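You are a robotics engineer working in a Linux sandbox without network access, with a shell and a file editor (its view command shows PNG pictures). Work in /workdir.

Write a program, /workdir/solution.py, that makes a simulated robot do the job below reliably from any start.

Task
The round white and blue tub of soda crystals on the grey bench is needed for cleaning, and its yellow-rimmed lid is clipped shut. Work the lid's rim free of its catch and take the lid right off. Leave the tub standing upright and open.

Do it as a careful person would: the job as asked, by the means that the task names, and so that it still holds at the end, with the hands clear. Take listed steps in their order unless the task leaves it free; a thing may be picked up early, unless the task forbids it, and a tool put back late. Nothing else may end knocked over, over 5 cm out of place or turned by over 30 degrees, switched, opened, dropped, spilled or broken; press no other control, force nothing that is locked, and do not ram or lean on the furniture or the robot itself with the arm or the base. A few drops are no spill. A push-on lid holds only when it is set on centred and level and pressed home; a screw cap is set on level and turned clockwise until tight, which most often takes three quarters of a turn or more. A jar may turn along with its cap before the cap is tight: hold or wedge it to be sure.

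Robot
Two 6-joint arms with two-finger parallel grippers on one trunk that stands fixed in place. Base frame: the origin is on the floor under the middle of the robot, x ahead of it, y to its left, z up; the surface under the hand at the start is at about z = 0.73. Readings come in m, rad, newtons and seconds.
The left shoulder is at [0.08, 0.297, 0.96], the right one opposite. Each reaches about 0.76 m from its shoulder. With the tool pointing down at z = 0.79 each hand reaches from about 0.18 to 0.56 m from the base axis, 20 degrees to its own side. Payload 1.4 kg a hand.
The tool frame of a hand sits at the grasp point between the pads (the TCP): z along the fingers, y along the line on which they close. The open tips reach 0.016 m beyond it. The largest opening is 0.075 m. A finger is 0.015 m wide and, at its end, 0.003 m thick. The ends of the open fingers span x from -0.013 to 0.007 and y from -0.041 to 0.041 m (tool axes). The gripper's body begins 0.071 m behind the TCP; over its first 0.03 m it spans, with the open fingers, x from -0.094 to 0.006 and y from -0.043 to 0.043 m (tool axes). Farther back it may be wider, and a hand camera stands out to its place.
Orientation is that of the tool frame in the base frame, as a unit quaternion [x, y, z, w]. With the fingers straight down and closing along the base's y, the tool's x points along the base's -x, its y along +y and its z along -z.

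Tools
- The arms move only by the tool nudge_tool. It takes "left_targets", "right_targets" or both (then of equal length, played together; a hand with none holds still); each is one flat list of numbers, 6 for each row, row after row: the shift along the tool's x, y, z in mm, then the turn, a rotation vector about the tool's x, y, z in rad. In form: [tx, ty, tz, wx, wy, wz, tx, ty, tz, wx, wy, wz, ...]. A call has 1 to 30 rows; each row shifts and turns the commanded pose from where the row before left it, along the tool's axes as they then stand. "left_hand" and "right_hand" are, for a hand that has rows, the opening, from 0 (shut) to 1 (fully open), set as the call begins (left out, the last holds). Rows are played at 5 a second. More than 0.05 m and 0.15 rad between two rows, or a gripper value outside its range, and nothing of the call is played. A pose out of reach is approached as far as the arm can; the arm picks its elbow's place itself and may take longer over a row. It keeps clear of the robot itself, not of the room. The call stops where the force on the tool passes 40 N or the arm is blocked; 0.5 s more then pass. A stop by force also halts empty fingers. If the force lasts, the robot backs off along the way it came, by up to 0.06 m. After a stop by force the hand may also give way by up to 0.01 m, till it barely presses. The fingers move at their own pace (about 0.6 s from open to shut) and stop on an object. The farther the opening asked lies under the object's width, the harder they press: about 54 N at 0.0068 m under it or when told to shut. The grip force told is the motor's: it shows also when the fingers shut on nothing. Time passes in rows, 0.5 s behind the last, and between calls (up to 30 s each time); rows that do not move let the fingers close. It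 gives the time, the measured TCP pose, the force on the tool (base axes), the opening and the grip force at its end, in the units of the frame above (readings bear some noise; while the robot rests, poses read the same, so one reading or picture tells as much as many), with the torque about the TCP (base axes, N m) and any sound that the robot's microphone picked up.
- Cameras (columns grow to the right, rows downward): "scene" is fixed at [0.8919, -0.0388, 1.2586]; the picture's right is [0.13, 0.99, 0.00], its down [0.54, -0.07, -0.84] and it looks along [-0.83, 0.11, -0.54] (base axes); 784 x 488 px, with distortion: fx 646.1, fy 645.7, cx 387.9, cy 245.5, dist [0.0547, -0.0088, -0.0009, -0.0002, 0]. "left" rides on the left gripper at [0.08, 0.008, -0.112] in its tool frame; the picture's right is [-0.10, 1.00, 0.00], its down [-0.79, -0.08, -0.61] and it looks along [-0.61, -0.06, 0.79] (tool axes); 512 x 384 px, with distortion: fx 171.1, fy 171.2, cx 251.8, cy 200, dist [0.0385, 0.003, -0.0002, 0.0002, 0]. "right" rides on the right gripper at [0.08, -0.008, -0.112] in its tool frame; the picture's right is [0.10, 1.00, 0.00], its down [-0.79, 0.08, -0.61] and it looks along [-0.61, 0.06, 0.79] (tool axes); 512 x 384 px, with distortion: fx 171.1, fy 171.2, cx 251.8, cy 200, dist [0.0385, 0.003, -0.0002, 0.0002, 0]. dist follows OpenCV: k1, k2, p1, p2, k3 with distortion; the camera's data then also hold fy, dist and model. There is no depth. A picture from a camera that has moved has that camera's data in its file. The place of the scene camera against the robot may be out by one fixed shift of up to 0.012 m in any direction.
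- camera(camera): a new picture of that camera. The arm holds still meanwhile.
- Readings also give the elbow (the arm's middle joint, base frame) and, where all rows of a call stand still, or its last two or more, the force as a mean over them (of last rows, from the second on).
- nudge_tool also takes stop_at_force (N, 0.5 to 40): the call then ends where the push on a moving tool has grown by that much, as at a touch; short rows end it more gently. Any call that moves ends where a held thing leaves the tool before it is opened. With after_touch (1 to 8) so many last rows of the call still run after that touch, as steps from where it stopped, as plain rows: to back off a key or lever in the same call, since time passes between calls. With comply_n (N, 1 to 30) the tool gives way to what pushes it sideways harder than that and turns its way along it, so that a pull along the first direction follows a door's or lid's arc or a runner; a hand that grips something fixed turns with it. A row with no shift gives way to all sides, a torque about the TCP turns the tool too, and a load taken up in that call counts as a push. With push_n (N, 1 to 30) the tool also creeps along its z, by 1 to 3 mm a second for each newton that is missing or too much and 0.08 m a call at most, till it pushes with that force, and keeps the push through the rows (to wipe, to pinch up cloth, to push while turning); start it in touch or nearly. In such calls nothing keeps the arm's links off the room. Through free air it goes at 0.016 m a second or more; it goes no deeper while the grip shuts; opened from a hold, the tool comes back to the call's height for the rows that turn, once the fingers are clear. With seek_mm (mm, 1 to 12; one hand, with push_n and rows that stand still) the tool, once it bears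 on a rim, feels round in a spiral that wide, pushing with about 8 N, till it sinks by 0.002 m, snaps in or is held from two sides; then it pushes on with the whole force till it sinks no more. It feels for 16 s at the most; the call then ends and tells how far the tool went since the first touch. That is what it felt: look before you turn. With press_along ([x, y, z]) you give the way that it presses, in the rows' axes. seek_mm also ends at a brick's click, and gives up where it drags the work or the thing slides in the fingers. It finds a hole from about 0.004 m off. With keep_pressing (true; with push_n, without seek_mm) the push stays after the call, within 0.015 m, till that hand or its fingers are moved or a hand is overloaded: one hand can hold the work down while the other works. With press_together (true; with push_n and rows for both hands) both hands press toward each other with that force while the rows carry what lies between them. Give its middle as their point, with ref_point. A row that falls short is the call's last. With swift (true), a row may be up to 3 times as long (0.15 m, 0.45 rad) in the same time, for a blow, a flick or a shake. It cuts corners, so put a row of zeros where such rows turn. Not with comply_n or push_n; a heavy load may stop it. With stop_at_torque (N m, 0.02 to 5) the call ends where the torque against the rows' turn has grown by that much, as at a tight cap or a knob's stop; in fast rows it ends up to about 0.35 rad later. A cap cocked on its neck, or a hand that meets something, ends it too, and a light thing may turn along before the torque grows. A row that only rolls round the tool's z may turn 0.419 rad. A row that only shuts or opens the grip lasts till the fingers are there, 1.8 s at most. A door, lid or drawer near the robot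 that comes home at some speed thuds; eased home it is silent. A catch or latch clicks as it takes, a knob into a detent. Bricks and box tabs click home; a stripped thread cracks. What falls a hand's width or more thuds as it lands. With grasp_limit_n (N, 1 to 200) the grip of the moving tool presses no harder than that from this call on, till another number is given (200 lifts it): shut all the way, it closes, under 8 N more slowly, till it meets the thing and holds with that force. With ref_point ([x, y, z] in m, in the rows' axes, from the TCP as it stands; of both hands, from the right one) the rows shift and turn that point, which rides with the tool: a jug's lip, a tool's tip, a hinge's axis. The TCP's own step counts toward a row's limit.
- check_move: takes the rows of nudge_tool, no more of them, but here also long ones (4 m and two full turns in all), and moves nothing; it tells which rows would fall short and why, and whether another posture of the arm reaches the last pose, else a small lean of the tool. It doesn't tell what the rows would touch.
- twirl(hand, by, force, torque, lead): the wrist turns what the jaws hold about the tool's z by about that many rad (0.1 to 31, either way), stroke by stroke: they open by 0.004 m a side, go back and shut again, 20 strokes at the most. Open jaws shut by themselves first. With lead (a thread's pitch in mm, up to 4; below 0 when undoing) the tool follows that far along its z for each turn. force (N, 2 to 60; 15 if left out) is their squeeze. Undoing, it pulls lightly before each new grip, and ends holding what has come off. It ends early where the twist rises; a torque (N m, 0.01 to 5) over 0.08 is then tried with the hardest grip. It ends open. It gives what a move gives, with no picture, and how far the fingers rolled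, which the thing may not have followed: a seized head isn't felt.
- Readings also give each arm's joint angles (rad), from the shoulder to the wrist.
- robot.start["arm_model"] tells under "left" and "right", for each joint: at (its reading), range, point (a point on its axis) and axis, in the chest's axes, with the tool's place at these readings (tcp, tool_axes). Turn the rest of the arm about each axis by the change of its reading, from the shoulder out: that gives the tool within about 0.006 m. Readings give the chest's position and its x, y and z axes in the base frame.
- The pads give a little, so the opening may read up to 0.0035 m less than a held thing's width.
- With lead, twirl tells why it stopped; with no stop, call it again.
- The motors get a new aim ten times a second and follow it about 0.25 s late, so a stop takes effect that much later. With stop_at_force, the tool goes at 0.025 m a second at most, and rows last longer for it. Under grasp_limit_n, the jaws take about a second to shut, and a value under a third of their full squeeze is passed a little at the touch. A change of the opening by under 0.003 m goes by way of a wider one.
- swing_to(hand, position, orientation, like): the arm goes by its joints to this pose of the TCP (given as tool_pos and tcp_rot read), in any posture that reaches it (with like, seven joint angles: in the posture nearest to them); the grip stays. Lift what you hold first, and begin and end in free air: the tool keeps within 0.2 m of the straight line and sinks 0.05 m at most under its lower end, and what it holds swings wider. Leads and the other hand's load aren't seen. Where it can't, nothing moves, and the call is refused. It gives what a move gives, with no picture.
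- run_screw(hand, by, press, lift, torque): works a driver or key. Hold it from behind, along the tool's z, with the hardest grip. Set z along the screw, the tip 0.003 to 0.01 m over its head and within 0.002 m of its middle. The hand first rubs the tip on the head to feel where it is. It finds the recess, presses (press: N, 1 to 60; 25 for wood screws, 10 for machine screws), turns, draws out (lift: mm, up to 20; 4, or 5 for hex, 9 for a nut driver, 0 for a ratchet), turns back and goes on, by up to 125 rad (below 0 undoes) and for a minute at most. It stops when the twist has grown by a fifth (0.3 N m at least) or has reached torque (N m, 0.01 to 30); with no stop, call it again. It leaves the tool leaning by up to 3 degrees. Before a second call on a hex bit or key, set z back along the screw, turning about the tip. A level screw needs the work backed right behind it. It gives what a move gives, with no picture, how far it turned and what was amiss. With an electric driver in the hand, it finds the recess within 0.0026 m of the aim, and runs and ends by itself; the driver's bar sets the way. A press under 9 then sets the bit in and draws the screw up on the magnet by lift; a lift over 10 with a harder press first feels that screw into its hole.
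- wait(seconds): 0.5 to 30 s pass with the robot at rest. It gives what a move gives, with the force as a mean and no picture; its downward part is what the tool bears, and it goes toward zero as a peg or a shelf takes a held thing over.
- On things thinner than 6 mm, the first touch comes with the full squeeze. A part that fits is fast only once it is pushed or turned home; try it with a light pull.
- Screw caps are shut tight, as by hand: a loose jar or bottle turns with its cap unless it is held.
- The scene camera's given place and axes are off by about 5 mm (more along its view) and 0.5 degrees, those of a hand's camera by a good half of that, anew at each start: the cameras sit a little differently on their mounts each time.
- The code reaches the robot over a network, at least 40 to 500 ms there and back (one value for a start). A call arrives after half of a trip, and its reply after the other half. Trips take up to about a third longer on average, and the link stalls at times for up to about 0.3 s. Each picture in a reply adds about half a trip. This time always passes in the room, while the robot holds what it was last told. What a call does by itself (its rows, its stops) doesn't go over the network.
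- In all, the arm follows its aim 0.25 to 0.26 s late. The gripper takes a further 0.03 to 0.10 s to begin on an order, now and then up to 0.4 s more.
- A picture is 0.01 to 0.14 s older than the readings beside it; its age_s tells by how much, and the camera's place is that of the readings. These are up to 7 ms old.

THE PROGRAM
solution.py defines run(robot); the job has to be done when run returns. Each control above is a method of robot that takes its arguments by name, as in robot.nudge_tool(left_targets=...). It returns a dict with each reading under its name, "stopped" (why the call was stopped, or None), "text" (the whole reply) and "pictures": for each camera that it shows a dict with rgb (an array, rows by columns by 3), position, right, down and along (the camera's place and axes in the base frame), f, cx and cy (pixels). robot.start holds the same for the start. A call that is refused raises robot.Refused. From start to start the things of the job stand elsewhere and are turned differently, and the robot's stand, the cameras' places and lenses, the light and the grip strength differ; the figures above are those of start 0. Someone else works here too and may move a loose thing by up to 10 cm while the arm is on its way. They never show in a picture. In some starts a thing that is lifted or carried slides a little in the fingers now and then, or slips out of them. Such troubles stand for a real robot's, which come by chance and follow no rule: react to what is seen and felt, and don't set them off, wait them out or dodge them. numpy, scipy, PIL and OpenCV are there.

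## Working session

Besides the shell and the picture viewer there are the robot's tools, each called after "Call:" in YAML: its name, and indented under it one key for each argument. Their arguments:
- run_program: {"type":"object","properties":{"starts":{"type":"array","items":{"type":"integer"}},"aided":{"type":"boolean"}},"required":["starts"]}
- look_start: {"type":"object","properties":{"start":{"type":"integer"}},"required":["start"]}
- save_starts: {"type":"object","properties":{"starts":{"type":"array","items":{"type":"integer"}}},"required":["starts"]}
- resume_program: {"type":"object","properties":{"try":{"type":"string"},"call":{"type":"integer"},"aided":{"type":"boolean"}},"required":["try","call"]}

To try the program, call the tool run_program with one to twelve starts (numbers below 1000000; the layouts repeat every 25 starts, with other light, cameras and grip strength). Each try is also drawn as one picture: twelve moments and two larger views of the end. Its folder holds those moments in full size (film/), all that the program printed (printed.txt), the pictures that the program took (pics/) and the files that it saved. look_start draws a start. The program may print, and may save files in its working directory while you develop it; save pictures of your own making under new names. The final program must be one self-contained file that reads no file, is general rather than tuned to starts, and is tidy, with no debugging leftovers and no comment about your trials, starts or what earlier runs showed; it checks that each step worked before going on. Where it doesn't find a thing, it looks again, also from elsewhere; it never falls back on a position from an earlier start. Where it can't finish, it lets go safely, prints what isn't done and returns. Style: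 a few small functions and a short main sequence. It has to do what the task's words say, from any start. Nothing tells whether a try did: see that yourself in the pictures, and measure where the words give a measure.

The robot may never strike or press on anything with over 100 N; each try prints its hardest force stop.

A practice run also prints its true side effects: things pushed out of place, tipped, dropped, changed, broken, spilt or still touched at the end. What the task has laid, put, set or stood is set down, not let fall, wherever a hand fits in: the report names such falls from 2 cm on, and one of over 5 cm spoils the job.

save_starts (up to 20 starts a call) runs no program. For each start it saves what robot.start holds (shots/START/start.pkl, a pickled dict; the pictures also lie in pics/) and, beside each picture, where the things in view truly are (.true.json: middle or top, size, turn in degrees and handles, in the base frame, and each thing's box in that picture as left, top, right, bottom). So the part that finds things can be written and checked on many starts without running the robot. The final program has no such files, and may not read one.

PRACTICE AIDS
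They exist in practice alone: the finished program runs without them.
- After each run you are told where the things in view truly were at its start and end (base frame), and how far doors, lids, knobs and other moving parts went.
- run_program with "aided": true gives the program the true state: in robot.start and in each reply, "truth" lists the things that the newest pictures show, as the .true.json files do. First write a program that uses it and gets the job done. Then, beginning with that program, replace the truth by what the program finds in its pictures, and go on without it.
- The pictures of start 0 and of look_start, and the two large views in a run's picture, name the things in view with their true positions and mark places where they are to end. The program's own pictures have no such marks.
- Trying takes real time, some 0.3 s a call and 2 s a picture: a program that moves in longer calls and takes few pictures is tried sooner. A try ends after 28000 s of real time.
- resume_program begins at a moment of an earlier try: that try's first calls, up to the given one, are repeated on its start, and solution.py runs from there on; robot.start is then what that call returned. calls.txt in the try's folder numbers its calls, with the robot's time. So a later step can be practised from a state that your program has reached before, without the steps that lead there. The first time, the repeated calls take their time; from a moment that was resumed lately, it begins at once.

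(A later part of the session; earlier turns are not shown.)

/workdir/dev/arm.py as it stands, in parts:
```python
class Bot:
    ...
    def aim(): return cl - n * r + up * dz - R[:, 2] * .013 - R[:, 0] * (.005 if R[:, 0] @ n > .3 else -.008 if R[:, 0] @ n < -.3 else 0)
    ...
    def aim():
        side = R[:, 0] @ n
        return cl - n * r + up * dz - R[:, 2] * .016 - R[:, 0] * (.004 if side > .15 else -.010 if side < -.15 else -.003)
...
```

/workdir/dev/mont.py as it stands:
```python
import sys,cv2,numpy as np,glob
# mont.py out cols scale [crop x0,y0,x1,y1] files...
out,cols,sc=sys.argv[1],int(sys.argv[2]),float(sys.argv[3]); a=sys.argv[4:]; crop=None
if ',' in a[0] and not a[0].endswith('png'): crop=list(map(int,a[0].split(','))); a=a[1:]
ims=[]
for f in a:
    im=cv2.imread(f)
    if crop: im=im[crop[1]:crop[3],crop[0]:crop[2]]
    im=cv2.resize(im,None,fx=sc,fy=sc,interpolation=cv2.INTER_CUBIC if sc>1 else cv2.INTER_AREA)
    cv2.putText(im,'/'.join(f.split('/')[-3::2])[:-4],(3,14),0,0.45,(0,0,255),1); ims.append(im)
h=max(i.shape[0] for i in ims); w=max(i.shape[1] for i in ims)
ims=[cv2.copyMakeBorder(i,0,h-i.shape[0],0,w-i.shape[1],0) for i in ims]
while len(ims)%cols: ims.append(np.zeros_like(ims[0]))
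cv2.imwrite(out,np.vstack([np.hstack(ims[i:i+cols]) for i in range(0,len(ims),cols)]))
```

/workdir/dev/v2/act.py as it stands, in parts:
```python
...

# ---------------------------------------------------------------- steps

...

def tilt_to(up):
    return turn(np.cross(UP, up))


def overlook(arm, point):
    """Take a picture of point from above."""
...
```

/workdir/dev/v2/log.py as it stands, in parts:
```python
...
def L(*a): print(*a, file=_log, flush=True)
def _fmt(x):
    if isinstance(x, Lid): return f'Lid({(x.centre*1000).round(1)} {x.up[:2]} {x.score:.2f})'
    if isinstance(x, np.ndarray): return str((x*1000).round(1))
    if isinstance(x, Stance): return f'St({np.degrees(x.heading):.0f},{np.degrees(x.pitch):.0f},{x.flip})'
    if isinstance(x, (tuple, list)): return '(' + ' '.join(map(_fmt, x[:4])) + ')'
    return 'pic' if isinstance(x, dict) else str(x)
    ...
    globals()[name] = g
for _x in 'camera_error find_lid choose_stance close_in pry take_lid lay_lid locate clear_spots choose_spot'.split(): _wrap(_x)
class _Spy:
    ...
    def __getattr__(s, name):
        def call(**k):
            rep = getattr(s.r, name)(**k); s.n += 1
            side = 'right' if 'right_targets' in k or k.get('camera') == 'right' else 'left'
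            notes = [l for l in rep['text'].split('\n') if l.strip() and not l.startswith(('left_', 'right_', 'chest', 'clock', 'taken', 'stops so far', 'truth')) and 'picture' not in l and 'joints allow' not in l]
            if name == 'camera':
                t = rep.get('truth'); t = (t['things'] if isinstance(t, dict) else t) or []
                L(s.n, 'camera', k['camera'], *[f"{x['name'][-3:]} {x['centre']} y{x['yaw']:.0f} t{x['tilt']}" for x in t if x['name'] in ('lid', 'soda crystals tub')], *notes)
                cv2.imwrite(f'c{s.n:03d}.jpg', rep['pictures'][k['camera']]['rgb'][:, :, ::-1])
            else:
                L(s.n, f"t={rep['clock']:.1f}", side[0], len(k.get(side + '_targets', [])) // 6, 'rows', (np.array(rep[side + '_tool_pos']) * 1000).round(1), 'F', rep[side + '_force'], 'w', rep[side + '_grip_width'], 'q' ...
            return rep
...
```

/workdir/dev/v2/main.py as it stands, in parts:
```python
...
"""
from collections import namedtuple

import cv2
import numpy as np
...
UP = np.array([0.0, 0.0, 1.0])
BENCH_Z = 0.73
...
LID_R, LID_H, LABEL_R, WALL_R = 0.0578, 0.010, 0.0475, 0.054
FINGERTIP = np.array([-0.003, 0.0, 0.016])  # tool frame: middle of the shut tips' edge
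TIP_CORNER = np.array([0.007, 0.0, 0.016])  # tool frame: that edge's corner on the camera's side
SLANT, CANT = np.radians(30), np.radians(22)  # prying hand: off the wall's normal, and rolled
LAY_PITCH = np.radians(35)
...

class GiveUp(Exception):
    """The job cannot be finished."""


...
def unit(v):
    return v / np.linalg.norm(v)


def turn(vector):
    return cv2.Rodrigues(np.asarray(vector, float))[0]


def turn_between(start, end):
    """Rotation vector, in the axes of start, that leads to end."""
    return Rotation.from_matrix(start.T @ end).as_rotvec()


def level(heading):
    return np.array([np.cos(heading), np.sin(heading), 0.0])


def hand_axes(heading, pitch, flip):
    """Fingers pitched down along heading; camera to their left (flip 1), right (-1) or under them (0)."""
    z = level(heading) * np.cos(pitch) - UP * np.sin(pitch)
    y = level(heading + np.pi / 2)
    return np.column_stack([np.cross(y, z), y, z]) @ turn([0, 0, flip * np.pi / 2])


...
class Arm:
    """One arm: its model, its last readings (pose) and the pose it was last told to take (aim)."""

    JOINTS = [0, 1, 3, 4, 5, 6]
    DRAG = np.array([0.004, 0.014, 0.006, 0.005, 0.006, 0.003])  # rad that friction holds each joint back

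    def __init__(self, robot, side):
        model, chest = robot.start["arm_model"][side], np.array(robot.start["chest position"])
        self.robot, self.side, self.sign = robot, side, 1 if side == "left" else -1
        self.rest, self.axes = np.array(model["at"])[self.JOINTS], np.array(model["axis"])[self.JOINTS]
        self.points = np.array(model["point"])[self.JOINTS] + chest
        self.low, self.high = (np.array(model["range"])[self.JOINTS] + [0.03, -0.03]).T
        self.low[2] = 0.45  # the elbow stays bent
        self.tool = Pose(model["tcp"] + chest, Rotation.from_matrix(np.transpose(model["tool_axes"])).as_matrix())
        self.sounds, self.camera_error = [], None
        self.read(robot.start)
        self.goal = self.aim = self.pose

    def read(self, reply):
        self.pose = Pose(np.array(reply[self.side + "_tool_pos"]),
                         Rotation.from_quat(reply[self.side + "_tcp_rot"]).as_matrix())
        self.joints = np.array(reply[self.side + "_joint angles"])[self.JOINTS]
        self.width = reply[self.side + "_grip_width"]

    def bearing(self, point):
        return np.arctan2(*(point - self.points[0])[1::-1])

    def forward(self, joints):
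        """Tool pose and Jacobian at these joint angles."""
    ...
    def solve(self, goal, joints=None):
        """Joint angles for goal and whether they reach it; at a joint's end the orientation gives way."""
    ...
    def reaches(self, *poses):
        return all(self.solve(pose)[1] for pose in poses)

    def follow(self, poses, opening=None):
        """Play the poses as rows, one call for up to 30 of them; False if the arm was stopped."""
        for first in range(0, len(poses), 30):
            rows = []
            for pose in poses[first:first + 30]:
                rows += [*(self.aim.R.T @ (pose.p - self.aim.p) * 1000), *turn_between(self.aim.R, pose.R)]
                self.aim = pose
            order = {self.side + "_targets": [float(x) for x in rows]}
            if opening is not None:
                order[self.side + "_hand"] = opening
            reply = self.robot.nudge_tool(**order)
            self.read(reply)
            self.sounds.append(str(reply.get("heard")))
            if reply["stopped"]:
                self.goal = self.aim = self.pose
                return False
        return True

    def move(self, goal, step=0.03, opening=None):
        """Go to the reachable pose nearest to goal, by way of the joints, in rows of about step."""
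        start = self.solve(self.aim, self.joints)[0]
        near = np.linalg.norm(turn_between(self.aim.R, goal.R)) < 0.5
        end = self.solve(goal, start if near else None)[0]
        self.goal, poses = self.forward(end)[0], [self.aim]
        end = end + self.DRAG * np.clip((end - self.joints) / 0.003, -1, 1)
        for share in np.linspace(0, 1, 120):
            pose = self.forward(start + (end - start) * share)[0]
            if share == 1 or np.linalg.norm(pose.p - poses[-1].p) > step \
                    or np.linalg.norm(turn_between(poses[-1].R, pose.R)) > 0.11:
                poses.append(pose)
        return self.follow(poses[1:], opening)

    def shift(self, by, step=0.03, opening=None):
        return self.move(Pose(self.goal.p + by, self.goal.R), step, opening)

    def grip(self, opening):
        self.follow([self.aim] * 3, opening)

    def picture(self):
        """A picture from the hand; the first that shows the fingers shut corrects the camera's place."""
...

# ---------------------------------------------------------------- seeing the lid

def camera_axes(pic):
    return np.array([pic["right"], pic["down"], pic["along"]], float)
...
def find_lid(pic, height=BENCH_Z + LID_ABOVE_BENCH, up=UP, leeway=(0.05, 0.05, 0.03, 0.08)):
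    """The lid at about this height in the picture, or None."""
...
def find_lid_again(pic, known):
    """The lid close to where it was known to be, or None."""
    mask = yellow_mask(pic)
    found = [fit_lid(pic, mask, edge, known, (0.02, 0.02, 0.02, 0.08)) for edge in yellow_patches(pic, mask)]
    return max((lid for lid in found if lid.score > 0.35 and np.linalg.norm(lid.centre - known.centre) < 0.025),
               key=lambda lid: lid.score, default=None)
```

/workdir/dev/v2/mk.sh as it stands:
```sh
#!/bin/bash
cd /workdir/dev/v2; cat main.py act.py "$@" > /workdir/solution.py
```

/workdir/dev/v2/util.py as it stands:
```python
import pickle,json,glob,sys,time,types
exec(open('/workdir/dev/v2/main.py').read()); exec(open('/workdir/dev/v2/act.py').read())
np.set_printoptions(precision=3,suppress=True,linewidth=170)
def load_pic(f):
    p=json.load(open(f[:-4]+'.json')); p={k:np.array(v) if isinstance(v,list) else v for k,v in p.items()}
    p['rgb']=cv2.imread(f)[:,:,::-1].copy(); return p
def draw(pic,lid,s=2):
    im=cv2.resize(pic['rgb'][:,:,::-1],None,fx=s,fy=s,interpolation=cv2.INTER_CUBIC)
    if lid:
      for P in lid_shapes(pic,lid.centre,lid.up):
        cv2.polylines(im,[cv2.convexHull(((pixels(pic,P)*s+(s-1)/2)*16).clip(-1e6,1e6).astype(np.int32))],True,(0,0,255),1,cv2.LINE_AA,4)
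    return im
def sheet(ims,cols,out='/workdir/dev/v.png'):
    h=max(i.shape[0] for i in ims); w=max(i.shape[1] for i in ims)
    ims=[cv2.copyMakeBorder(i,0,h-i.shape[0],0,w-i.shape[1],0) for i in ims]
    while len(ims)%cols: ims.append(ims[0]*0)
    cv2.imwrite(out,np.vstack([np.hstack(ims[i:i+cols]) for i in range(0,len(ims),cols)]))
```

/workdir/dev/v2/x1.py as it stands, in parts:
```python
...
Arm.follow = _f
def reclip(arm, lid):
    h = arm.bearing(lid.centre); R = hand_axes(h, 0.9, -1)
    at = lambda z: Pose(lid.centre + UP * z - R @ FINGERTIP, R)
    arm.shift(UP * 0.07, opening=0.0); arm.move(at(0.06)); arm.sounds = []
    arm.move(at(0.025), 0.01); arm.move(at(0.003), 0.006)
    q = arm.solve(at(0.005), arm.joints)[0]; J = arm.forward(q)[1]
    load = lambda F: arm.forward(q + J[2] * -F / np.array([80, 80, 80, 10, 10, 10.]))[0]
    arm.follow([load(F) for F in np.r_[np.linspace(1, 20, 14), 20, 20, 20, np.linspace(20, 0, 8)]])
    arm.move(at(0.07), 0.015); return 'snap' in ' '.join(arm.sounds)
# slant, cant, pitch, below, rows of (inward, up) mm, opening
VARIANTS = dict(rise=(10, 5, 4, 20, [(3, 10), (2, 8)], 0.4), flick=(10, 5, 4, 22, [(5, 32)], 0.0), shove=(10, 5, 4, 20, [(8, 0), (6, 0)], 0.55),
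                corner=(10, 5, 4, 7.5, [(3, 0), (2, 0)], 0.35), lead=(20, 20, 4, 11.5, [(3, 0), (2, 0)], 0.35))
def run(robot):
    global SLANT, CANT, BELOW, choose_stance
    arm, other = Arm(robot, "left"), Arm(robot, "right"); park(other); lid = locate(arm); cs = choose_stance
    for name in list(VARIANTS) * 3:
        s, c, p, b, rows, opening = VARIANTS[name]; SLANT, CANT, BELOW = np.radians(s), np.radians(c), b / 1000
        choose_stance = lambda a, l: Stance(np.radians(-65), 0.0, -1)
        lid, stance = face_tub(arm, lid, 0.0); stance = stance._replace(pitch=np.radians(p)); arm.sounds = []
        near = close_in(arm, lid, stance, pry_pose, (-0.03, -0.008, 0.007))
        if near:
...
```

```bash
cd /workdir/dev; cp -r v2 v3; cd v3; rm t*.py x1.py; sed -i 's|dev/v2|dev/v3|g' mk.sh util.py; python3 - <<'E'
m=open('main.py').read()
i=m.index('SLANT, CANT ='); j=m.index('class GiveUp')
m=m[:i]+'''LEAD = 0.11  # how far the lower prying tip advances on the upper one, per unit of opening
LAY_PITCH = np.radians(35)

Pose = namedtuple("Pose", "p R")
Lid = namedtuple("Lid", "centre up score")
# Tips at the wall: heading of the tub's middle from them, their depth under the lid's middle,
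# the hand's angles (off that heading, down, about itself) and the side that its camera is on.
Stance = namedtuple("Stance", "inward below slant pitch cant flip")


'''+m[j:]
m=m.replace('''def turn_between(''','''def tilt_to(up):
    return turn(np.cross(UP, up))


def turn_between(''',1)
m=m.replace('''friction holds each joint back
''','''friction holds each joint back
    STIFFNESS = np.array([80, 80, 80, 10, 10, 10])  # N m per rad
''')
i=m.index('    def follow'); j=m.index('    def move')
m=m[:i]+'''    def rows(self, poses):
        """The poses as nudge_tool's rows, going on from the aim."""
        rows = []
        for pose in poses:
            rows += [*(self.aim.R.T @ (pose.p - self.aim.p) * 1000), *turn_between(self.aim.R, pose.R)]
            self.aim = pose
        return [float(x) for x in rows]

    def pressing(self, forces):
        """The aims that make the soft arm press with these forces where it stands."""
        joints = self.solve(self.goal, self.joints)[0]
        give = self.forward(joints)[1][:3] / self.STIFFNESS
        return [self.forward(joints + force @ give)[0] for force in forces]

'''+m[j:]
m=m.replace("return self.follow(poses[1:], opening)","return follow({self: poses[1:]}, opening)").replace("self.follow([self.aim] * 3, opening)","follow({self: [self.aim] * 3}, opening)")
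m=m.replace('''        self.width = reply[self.side + "_grip_width"]
''','''        self.width = reply[self.side + "_grip_width"]
        self.popped = self.popped or "pop" in str(reply.get("heard"))
''').replace("self.sounds, self.camera_error = [], None","self.popped, self.camera_error = False, None")
m=m.replace('''

# ---------------------------------------------------------------- seeing the lid''','''

def follow(paths, opening=None):
    """Play each arm's poses, all arms in step; False if they were stopped."""
    robot, length = next((arm.robot, len(poses)) for arm, poses in paths.items())
    for first in range(0, length, 30):
        order = {arm.side + "_targets": arm.rows(poses[first:first + 30]) for arm, poses in paths.items()}
        if opening is not None:
            order.update({arm.side + "_hand": opening for arm in paths})
        reply = robot.nudge_tool(**order)
        for arm in paths:
            arm.read(reply)
            if reply["stopped"]:
                arm.goal = arm.aim = arm.pose
        if reply["stopped"]:
            return False
    return True


# ---------------------------------------------------------------- seeing the lid''')
m=m.replace("from collections import namedtuple\n","from collections import namedtuple\nfrom itertools import product\n")
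open('main.py','w').write(m)
a=open('act.py').read()
i=a.index('# ---------------------------------------------------------------- steps')
a=a[:i]+'''# ---------------------------------------------------------------- planning

def wall_pose(lid, stance, depth):
    """The hand with the corner of its tips depth beyond the tub's wall."""
    lean = tilt_to(lid.up)
    R = hand_axes(stance.inward - stance.flip * stance.slant, stance.pitch, stance.flip)
    R = lean @ R @ turn([0, 0, stance.flip * stance.cant])
    return Pose(lid.centre + lean @ (level(stance.inward) * (depth - WALL_R) - UP * stance.below) - R @ TIP_CORNER, R)


def standoff_pose(lid, stance):
    pose = wall_pose(lid, stance, -0.05)
    return Pose(pose.p + (0.065 + stance.below) * UP, pose.R)


def first_in_reach(arm, lid, stances):
    return next((stance for stance in stances if arm.reaches(
        wall_pose(lid, stance, 0.03), wall_pose(lid, stance, -0.03), standoff_pose(lid, stance))), None)


def pry_stances(arm, helper, lid):
    """Stances on opposite sides of the tub, for the prying hand and the bracing one (None if out of reach)."""
    alone = None
    for pitch, brace_pitches in product(np.radians([0, 3, 6]), np.radians([[30, 25], [20, 12]])):
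        for inward in -arm.sign * np.radians([85, 95, 75, 105, 65, 55, 45]):
            cants = {slant: np.arcsin((LEAD + np.sin(pitch)) / np.sin(slant)) for slant in np.radians([25, 35])}
            stance = first_in_reach(arm, lid, (Stance(inward, 0.0115, slant, pitch, cant, -arm.sign)
                                               for slant, cant in cants.items()))
            brace = stance and first_in_reach(helper, lid, (
                Stance(inward + np.pi, 0.02, slant, down, 0, arm.sign)
                for down, slant in product(brace_pitches, np.radians([25, 40, 55, 70]))))
            if brace:
                return stance, brace
            alone = alone or stance
    return alone, None


def pinch_stance(arm, lid):
    return first_in_reach(arm, lid, (
        Stance(arm.bearing(lid.centre) - arm.sign * away, 0, -0.19, pitch, 0, -arm.sign)
        for pitch, away in product(np.radians([0, 4, 8, 12, 16]), np.radians([20, 30, 10, 40, 0, 50, 60]))))


# ---------------------------------------------------------------- steps

def overlook(arm, point):
    """Take a picture of point from above."""
    heading = arm.bearing(point)
    arm.shift(UP * max(0, 0.93 - arm.pose.p[2]))
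    arm.move(Pose(np.r_[(point - 0.14 * level(heading))[:2], BENCH_Z + 0.27], hand_axes(heading, 1.35, 0)), opening=0.0)
    return arm.picture()


def park(arm):
    heading = 0.25 * arm.sign
    arm.move(Pose(np.r_[(arm.points[0] + 0.27 * level(heading))[:2], BENCH_Z + 0.29], hand_axes(heading, 1.4, 0)))


def locate(arm):
    """Where the lid is on the tub: from the scene camera, else from the hand above the bench."""
    lid = find_lid(arm.robot.camera(camera="scene")["pictures"]["scene"])
    for x, y in ((0.6, 0.0), (0.48, 0.0), (0.7, 0.15), (0.65, -0.2)):
        lid = lid or find_lid(overlook(arm, np.array([x, y, BENCH_Z])))
    if lid is None:
        raise GiveUp("the tub was not found")
    return lid


def close_in(arm, lid, stance, opening):
    """Bring the tips near the wall by the hand's camera; the lid as that shows it, or None if it has gone."""
    arm.move(standoff_pose(lid, stance), opening=opening)
    seen = find_lid(arm.picture(), lid.centre[2])
    if seen is None or np.linalg.norm((seen.centre - lid.centre)[:2]) > 0.05:
        return None
    for depth, step in ((-0.03, 0.02), (-0.008, 0.006)):
        arm.move(wall_pose(seen, stance, depth), step)
        seen = find_lid_again(arm.picture(), seen)
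        if seen is None:
            return None
    return seen


def back_off(arm, stance):
    arm.shift(-0.035 * level(stance.inward), 0.01)
    arm.shift(UP * max(0, BENCH_Z + 0.19 - arm.goal.p[2]))


def squeeze(stances, forces):
    follow({arm: arm.pressing(np.outer(forces, level(stance.inward))) for arm, stance in stances.items()})


def spread(arm, stances, lid, force):
    """With the tub pressed between the hands, open the prying tips between wall and rim."""
    for hand, stance in stances.items():
        seen = close_in(hand, lid, stance, 0.0)
        if seen is None:
            return
        hand.move(wall_pose(seen, stance, -0.001), 0.004)
    squeeze(stances, np.linspace(0, force, 10))
    arm.picture()
    arm.grip(0.3)
    arm.picture()
    squeeze(stances, np.linspace(force, 0, 8))
'''
open('act.py','w').write(a)
l=open('log.py').read()
l=l.replace("f'St({np.degrees(x.heading):.0f},{np.degrees(x.pitch):.0f},{x.flip})'","f'St(in {np.degrees(x.inward):.0f} sl {np.degrees(x.slant):.0f} p {np.degrees(x.pitch):.0f} c {np.degrees(x.cant):.0f} {x.flip})'").replace("choose_stance close_in","pry_stances pinch_stance close_in")
l=l.replace("side = 'right' if 'right_targets' in k or k.get('camera') == 'right' else 'left'","side = 'right' if 'right_targets' in k and 'left_targets' not in k else 'left'")
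l=l.replace("[[0, 1, 3, 4, 5, 6]], *notes)","[[0, 1, 3, 4, 5, 6]], *(['RF', rep['right_force']] if len([x for x in k if 'targets' in x]) > 1 else []), *notes)")
l+='''
_pic = Arm.picture
def _picture(arm):
    pic = _pic(arm); lid = _last.get(arm.side)
    if lid is not None and np.linalg.norm(arm.pose.p - lid.centre) < 0.11 and abs(arm.pose.p[2] - lid.centre[2]) < 0.04: lid = _again(pic, lid)
    else: lid = None
    if lid is not None:
        d = lid.centre - arm.pose.p - arm.pose.R @ TIP_CORNER
        below = d @ lid.up; d = d - below * lid.up; n = unit(d); R = arm.pose.R; ydown = -R[:, 1] * np.sign(R[2, 1])
        L(f"  geo gap {np.linalg.norm(d)*1000-54:.1f} below {below*1000:.1f} slant {np.degrees(np.arcsin(np.cross(R[:,2], n) @ lid.up)):.0f} lead {ydown @ n:.2f} pitch {np.degrees(np.arcsin(-R[:,2] @ lid.up)):.1f} score {lid.score:.2f}")
    return pic
Arm.picture = _picture; _last = {}; _again = find_lid_again; _wp = wall_pose
def wall_pose(lid, stance, depth):
    _last['left' if stance.flip < 0 else 'right'] = lid; return _wp(lid, stance, depth)
'''
open('log.py','w').write(l)
open('x2.py','w').write('''

def reclip(arm, lid):
    h = arm.bearing(lid.centre); R = hand_axes(h, 0.8, -1)
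    at = lambda z: Pose(lid.centre + UP * z - R @ FINGERTIP, R)
    arm.move(at(0.07), opening=0.0); l2 = find_lid(arm.picture()); lid = l2 or lid
    arm.move(at(0.025), 0.01); arm.move(at(0.003), 0.006); n0 = len(open('log.txt').read())
    follow({arm: arm.pressing(np.outer(np.r_[np.linspace(1, 20, 14), 20, 20, 20, np.linspace(20, 0, 8)], -UP))})
    arm.move(at(0.07), 0.015); return 'snap' in open('log.txt').read()[n0:]
def run(robot):
    arm, helper = Arm(robot, "left"), Arm(robot, "right"); park(helper); lid = locate(arm)
    for force in (8, 5, 8, 5, 11, 8):
        stance, brace = pry_stances(arm, helper, lid); stances = {helper: brace, arm: stance}; arm.popped = False
        spread(arm, stances, lid, force); L('RESULT', force, arm.popped)
        for hand in stances: back_off(hand, stances[hand])
        lid = find_lid(arm.picture()) or lid
        if arm.popped:
            park(helper)
            if not (reclip(arm, lid) or reclip(arm, lid)): L('NO RECLIP'); return
''')
E
./mk.sh x2.py log.py; cat > ts.py <<'E'
exec(open('util.py').read())
XY=[(.454,.066),(.615,.047),(.667,-.081),(.578,-.129),(.611,.055),(.576,-.045),(.643,.011),(.552,-.095),(.642,.013),(.588,.024),(.624,.184),(.556,-.004),(.702,.1),(.643,.126),(.635,.003),(.523,.088),(.496,.03),(.569,.019),(.581,-.021),(.555,.12),(.692,.061),(.611,.083),(.404,.008),(.553,.067),(.658,-.146)]
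f=lambda x: x and '/'.join(f'{np.degrees(v):.0f}' for v in (x.inward,x.slant,x.pitch,x.cant))
for s,xy in enumerate(XY):
    S=pickle.load(open(f'../../shots/{s}/start.pkl','rb')); rb=types.SimpleNamespace(start=S); A,B=Arm(rb,'left'),Arm(rb,'right'); lid=Lid(np.r_[xy,.843],UP,1)
    t=time.time(); a,b=pry_stances(A,B,lid); print(s,f(a),f(b),f(pinch_stance(A,lid)),f'{time.time()-t:.1f}s',end=' | ' if s%2==0 else '\n')
E
python3 ts.py
```

```text
0 -95/25/3/23 85/25/30/0 -61/-11/4/0 0.2s | 1 -85/25/0/15 95/25/30/0 -44/-11/0/0 0.0s
2 -85/25/0/15 95/40/30/0 -52/-11/0/0 0.0s | 3 -85/25/0/15 95/25/30/0 -60/-11/0/0 0.0s
4 -85/25/0/15 95/25/30/0 -44/-11/0/0 0.0s | 5 -85/25/0/15 95/25/30/0 -54/-11/0/0 0.0s
6 -85/25/0/15 95/40/30/0 -46/-11/0/0 0.0s | 7 -85/25/0/15 95/25/30/0 -59/-11/0/0 0.0s
8 -85/25/0/15 95/40/30/0 -46/-11/0/0 0.0s | 9 -85/25/0/15 95/25/30/0 -48/-11/0/0 0.0s
10 -85/25/0/15 95/55/30/0 -32/-11/0/0 0.0s | 11 -85/25/0/15 95/25/30/0 -52/-11/0/0 0.0s
12 -85/35/0/11 95/70/30/0 -37/-11/0/0 0.0s | 13 -85/25/0/15 95/40/30/0 -37/-11/0/0 0.0s
14 -85/25/0/15 95/40/30/0 -47/-11/0/0 0.0s | 15 -85/25/0/15 95/25/30/0 -65/-11/0/0 0.0s
16 -95/25/0/15 85/25/30/0 -62/-11/0/0 0.0s | 17 -85/25/0/15 95/25/30/0 -49/-11/0/0 0.0s
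18 -85/25/0/15 95/25/30/0 -52/-11/0/0 0.0s | 19 -85/25/0/15 95/25/30/0 -50/-11/0/0 0.0s
20 -85/25/0/15 95/55/30/0 -41/-11/0/0 0.0s | 21 -85/25/0/15 95/25/30/0 -42/-11/0/0 0.0s
22 -105/25/3/23 75/25/30/0 -70/-11/4/0 0.1s | 23 -85/25/0/15 95/25/30/0 -55/-11/0/0 0.0s
24 -85/35/0/11 95/40/30/0 -47/-11/0/0 0.0s | 
```

Call:
run_program:
  starts: [21,12,0]
  aided: true

```text
start 21: the program ran to its end; ended at 293 s after 188 calls; force stops 0; side effects: none; picture: runs/026_start21/film.png
truly, at the start (base frame, m): soda crystals tub middle [0.611, 0.083, 0.784], turned -122.0 degrees; light switch middle [0.37, -0.448, 0.782], turned to 60.0 degrees (shut 0.0, open 60.0); vice switch middle [0.32, -0.497, 0.782], turned to 0.0 degrees (shut 0.0, open 60.0); main switch middle [0.42, -0.502, 0.795], turned to 90.0 degrees (shut 0.0, open 90.0); aluminium blank middle [0.516, -0.378, 0.771], turned -135.0 degrees; program switch middle [0.267, -0.55, 0.782], turned to 0.0 degrees (shut 0.0, open 60.0); aluminium blank middle [0.576, -0.318, 0.771], turned -135.0 degrees; lid middle [0.611, 0.083, 0.836], turned -122.0 degrees; blank rack middle [0.564, -0.366, 0.741], turned -135.0 degrees; table button middle [0.217, -0.602, 0.775], slid to -0.0 (shut 0.0, open 0.004); aluminium blank middle [0.611, -0.353, 0.771], turned -135.0 degrees; reset button middle [0.186, -0.634, 0.775], slid to -0.0 (shut 0.0, open 0.004); stop button middle [0.154, -0.666, 0.775], slid to -0.0 (shut 0.0, open 0.004)
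truly, at the end (base frame, m): soda crystals tub middle [0.613, 0.08, 0.784], turned -124.0 degrees; lid middle [0.613, 0.08, 0.836], turned -130.0 degrees; light switch middle [0.37, -0.448, 0.782], turned to 60.0 degrees (shut 0.0, open 60.0); vice switch middle [0.32, -0.497, 0.782], turned to 0.0 degrees (shut 0.0, open 60.0); main switch middle [0.42, -0.502, 0.795], turned to 90.0 degrees (shut 0.0, open 90.0); program switch middle [0.267, -0.55, 0.782], turned to 0.0 degrees (shut 0.0, open 60.0); aluminium blank middle [0.516, -0.378, 0.771], turned -135.0 degrees; milled heart middle [0.779, -0.151, 0.743], turned -131.0 degrees; table button middle [0.217, -0.602, 0.775], slid to -0.0 (shut 0.0, open 0.004); milled heart middle [0.733, -0.198, 0.743], turned -138.0 degrees; parts tray middle [0.733, -0.196, 0.739], turned -134.0 degrees; chip brush middle [0.91, 0.009, 0.738], turned -131.0 degrees; aluminium blank middle [0.576, -0.318, 0.771], turned -135.0 degrees; blank rack middle [0.564, -0.366, 0.741], turned -135.0 degrees; reset button middle [0.186, -0.634, 0.775], slid to -0.0 (shut 0.0, open 0.004); aluminium blank middle [0.611, -0.353, 0.771], turned -135.0 degrees
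truly, parts that move: light switch turns from 0 (shut) to 60 (open) degrees: 60 at the start, 60 to 60 on the way, 60 at the end; vice switch turns from 0 (shut) to 60 (open) degrees: 0 at the start, 0 to 0 on the way, 0 at the end; main switch turns from 0 (shut) to 90 (open) degrees: 90 at the start, 90 to 90 on the way, 90 at the end; program switch turns from 0 (shut) to 60 (open) degrees: 0 at the start, 0 to 0 on the way, 0 at the end; table button slides from 0 (shut) to 4 (open) mm: -0 at the start, -0 to -0 on the way, -0 at the end; reset button slides from 0 (shut) to 4 (open) mm: -0 at the start, -0 to -0 on the way, -0 at the end; stop button slides from 0 (shut) to 4 (open) mm: -0 at the start, -0 to -0 on the way, -0 at the end

start 12: the program ran to its end; ended at 116 s after 72 calls; force stops 0; side effects: none; picture: runs/026_start12/film.png
truly, at the start (base frame, m): soda crystals tub middle [0.702, 0.1, 0.784], turned -65.0 degrees; aluminium blank middle [0.529, -0.333, 0.771], turned -135.0 degrees; aluminium blank middle [0.589, -0.273, 0.771], turned -135.0 degrees; lid middle [0.702, 0.1, 0.836], turned -65.0 degrees; light switch middle [0.476, -0.412, 0.782], turned to 60.0 degrees (shut 0.0, open 60.0); blank rack middle [0.577, -0.321, 0.741], turned -135.0 degrees; aluminium blank middle [0.625, -0.309, 0.771], turned -135.0 degrees; vice switch middle [0.427, -0.462, 0.782], turned to 0.0 degrees (shut 0.0, open 60.0)
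truly, at the end (base frame, m): soda crystals tub middle [0.702, 0.099, 0.784], turned -67.0 degrees; lid middle [0.702, 0.099, 0.836], turned -67.0 degrees; milled heart middle [0.793, -0.106, 0.743], turned -131.0 degrees; milled heart middle [0.746, -0.153, 0.743], turned -138.0 degrees; parts tray middle [0.747, -0.151, 0.739], turned -134.0 degrees; aluminium blank middle [0.589, -0.273, 0.771], turned -135.0 degrees; chip brush middle [0.923, 0.054, 0.738], turned -131.0 degrees; aluminium blank middle [0.625, -0.309, 0.771], turned -135.0 degrees; blank rack middle [0.577, -0.321, 0.741], turned -135.0 degrees; aluminium blank middle [0.529, -0.333, 0.771], turned -135.0 degrees
truly, parts that move: light switch turns from 0 (shut) to 60 (open) degrees: 60 at the start, 60 to 60 on the way, 60 at the end; vice switch turns from 0 (shut) to 60 (open) degrees: 0 at the start, 0 to 0 on the way, 0 at the end; main switch turns from 0 (shut) to 90 (open) degrees: 90 at the start, 90 to 90 on the way, 90 at the end

start 0: the program ran to its end; ended at 299 s after 188 calls; force stops 0; side effects: none; picture: runs/026_start0/film.png
truly, at the start (base frame, m): soda crystals tub middle [0.454, 0.066, 0.784], turned -94.0 degrees; lid middle [0.454, 0.066, 0.836], turned -94.0 degrees; chip brush middle [0.557, 0.15, 0.738], turned -86.0 degrees; milled heart middle [0.578, -0.056, 0.743], turned -86.0 degrees; milled heart middle [0.578, -0.122, 0.743], turned -93.0 degrees; parts tray middle [0.577, -0.12, 0.739], turned -89.0 degrees
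truly, at the end (base frame, m): soda crystals tub middle [0.454, 0.065, 0.784], turned -93.0 degrees; lid middle [0.454, 0.065, 0.836], turned -104.0 degrees; chip brush middle [0.557, 0.15, 0.738], turned -86.0 degrees; milled heart middle [0.578, -0.056, 0.743], turned -86.0 degrees; milled heart middle [0.578, -0.122, 0.743], turned -93.0 degrees; parts tray middle [0.577, -0.12, 0.739], turned -89.0 degrees; light switch middle [0.428, -0.555, 0.782], turned to 60.0 degrees (shut 0.0, open 60.0); aluminium blank middle [0.552, -0.403, 0.771], turned -90.0 degrees; aluminium blank middle [0.552, -0.318, 0.771], turned -90.0 degrees; main switch middle [0.502, -0.558, 0.795], turned to 90.0 degrees (shut 0.0, open 90.0); vice switch middle [0.428, -0.625, 0.782], turned to 0.0 degrees (shut 0.0, open 60.0); aluminium blank middle [0.602, -0.318, 0.771], turned -90.0 degrees; blank rack middle [0.577, -0.36, 0.741], turned -90.0 degrees; program switch middle [0.428, -0.7, 0.782], turned to 0.0 degrees (shut 0.0, open 60.0)
truly, parts that move: light switch turns from 0 (shut) to 60 (open) degrees: 60 at the start, 60 to 60 on the way, 60 at the end; main switch turns from 0 (shut) to 90 (open) degrees: 90 at the start, 90 to 90 on the way, 90 at the end; vice switch turns from 0 (shut) to 60 (open) degrees: 0 at the start, 0 to 0 on the way, 0 at the end; program switch turns from 0 (shut) to 60 (open) degrees: 0 at the start, 0 to 0 on the way, 0 at the end
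```

```bash
cd /workdir; cat > dev/att.py <<'E'
import sys,re
import numpy as np
for r in sys.argv[1:]:
    L=open(f'/workdir/runs/{r}/log.txt').read().split('\n'); print('==',r,*[l for l in L if 'RECLIP' in l or '-> None' in l])
    tub=lambda x: np.array(re.search(r'tub \[(.*?)\]',x).group(1).split(','),float)
    for i,l in enumerate(L):
        if 'RF' in l and ' 10 rows' in l:
            c=[[x for x in L[:i] if ' camera ' in x][-1]]+[x for x in L[i:] if ' camera ' in x][:3]
            d=[round(float(np.linalg.norm(tub(b)-tub(a))*1000)) for a,b in zip(c,c[1:])] if 'tub [' in c[0] and all('tub [' in x for x in c) else ''
            print(' ','POP' if 'pop' in ' '.join(L[i:i+6]) else '---',*re.findall(r'F (\[.*?\])',l),([x[6:-11] for x in L[i:i+3] if 'geo' in x]+[''])[0],'slid',d)
E
python3 dev/att.py 026_start{21,12,0}
```

```text
== 026_start21
  POP [-3.5, 6.8, 2.2] [2.3, -4.7, -0.3] gap 0.1 below 13.2 slant -23 lead 0.11 pitch -0.1 slid [2, 0, 0]
  POP [-0.2, 4.5, -0.8] [0.3, -3.7, 0.6] gap 0.2 below 14.6 slant -24 lead 0.11 pitch 0.1 slid [0, 1, 0]
  POP [-4.9, 6.6, 1.8] [3.9, -5.1, -0.4] gap -0.1 below 14.3 slant -24 lead 0.10 pitch 0.4 slid [1, 0, 0]
  POP [1.6, 4.2, -1.3] [3.3, -3.0, -0.5] gap 0.4 below 14.6 slant -22 lead 0.10 pitch 0.3 slid [0, 0, 0]
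  POP [-0.5, 9.4, 1.0] [-11.9, -13.0, 2.5] gap 0.6 below 11.3 slant -26 lead 0.10 pitch 0.8 slid [1, 1, 0]
  POP [-5.8, 5.5, 3.4] [-1.7, -6.0, -1.0] gap 0.1 below 15.3 slant -25 lead 0.11 pitch -0.1 slid [1, 0, 1]
== 026_start12   close_in -> None   find_lid -> None   close_in -> None   find_lid -> None   close_in -> None   find_lid -> None   close_in -> None   find_lid -> None   close_in -> None
  POP [-2.2, 3.8, 1.6] [-1.3, -5.4, 0.1] gap 2.2 below 13.5 slant -35 lead 0.10 pitch 0.9 slid [0, 1, 0]
== 026_start0
  POP [0.2, 6.4, 1.9] [-1.8, -5.6, -0.4] gap -3.9 below 11.7 slant -35 lead 0.15 pitch -0.2 slid [0, 0, 0]
  POP [1.1, 5.3, 0.7] [1.1, -3.7, 2.1] gap 2.8 below 12.3 slant -24 lead 0.09 pitch 4.2 slid [0, 1, 0]
  POP [2.7, 5.9, -1.4] [-2.3, -7.7, -0.7] gap 1.5 below 11.9 slant -24 lead 0.11 pitch 3.2 slid [0, 1, 0]
  POP [-0.4, 5.6, 0.1] [-0.4, -5.2, 0.5] gap 3.3 below 12.2 slant -23 lead 0.08 pitch 4.5 slid [1, 1, 0]
  POP [2.5, 10.5, -0.1] [0.1, -9.3, 0.9] gap 1.2 below 11.8 slant -25 lead 0.12 pitch 2.9 slid [0, 0, 0]
  POP [0.0, 7.2, -3.5] [-5.6, -7.6, 3.4] gap 2.6 below 12.7 slant -26 lead 0.10 pitch 4.5 slid [0, 1, 0]
```

```bash
cd /workdir; grep -B2 -E "find_lid -> None|close_in -> None" runs/026_start12/log.txt | cut -c1-120 | head -12; N=$(grep -B1 -E "find_lid -> None" runs/026_start12/log.txt | grep camera | head -1 | cut -d' ' -f1); python3 dev/mont.py dev/v.png 3 0.8 runs/026_start12/c004.jpg runs/026_start12/c$(printf %03d $N).jpg $(ls runs/026_start12/c0*.jpg | sed -n 4p)
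```

```text
5 t=11.5 r 6 rows [706.2   4.  801.3] F [7.0, 1.9, -0.9] w 0.0 q [ 0.37  1.32  0.93 -0.19  1.53  1.52]
6 camera right tub [0.702, 0.1, 0.784] y-65 t0 lid [0.702, 0.1, 0.836] y-65 t0
  close_in -> None
--
10 t=18.8 l 1 rows [337.2 236.4 949.6] F [6.5, -1.5, 1.3] w 0.075 q [0.2  0.21 1.71 1.22 1.58 0.2 ]
11 camera left tub [0.702, 0.1, 0.784] y-65 t0 lid [0.702, 0.1, 0.836] y-65 t0
  find_lid -> None
--
45 t=83.6 r 7 rows [707.7   2.4 797.7] F [-6.5, -2.6, 2.7] w 0.0 q [ 0.36  1.34  0.92 -0.2   1.52  1.52]
46 camera right tub [0.702, 0.099, 0.784] y-67 t0 lid [0.702, 0.099, 0.836] y-67 t0
  close_in -> None
--
```

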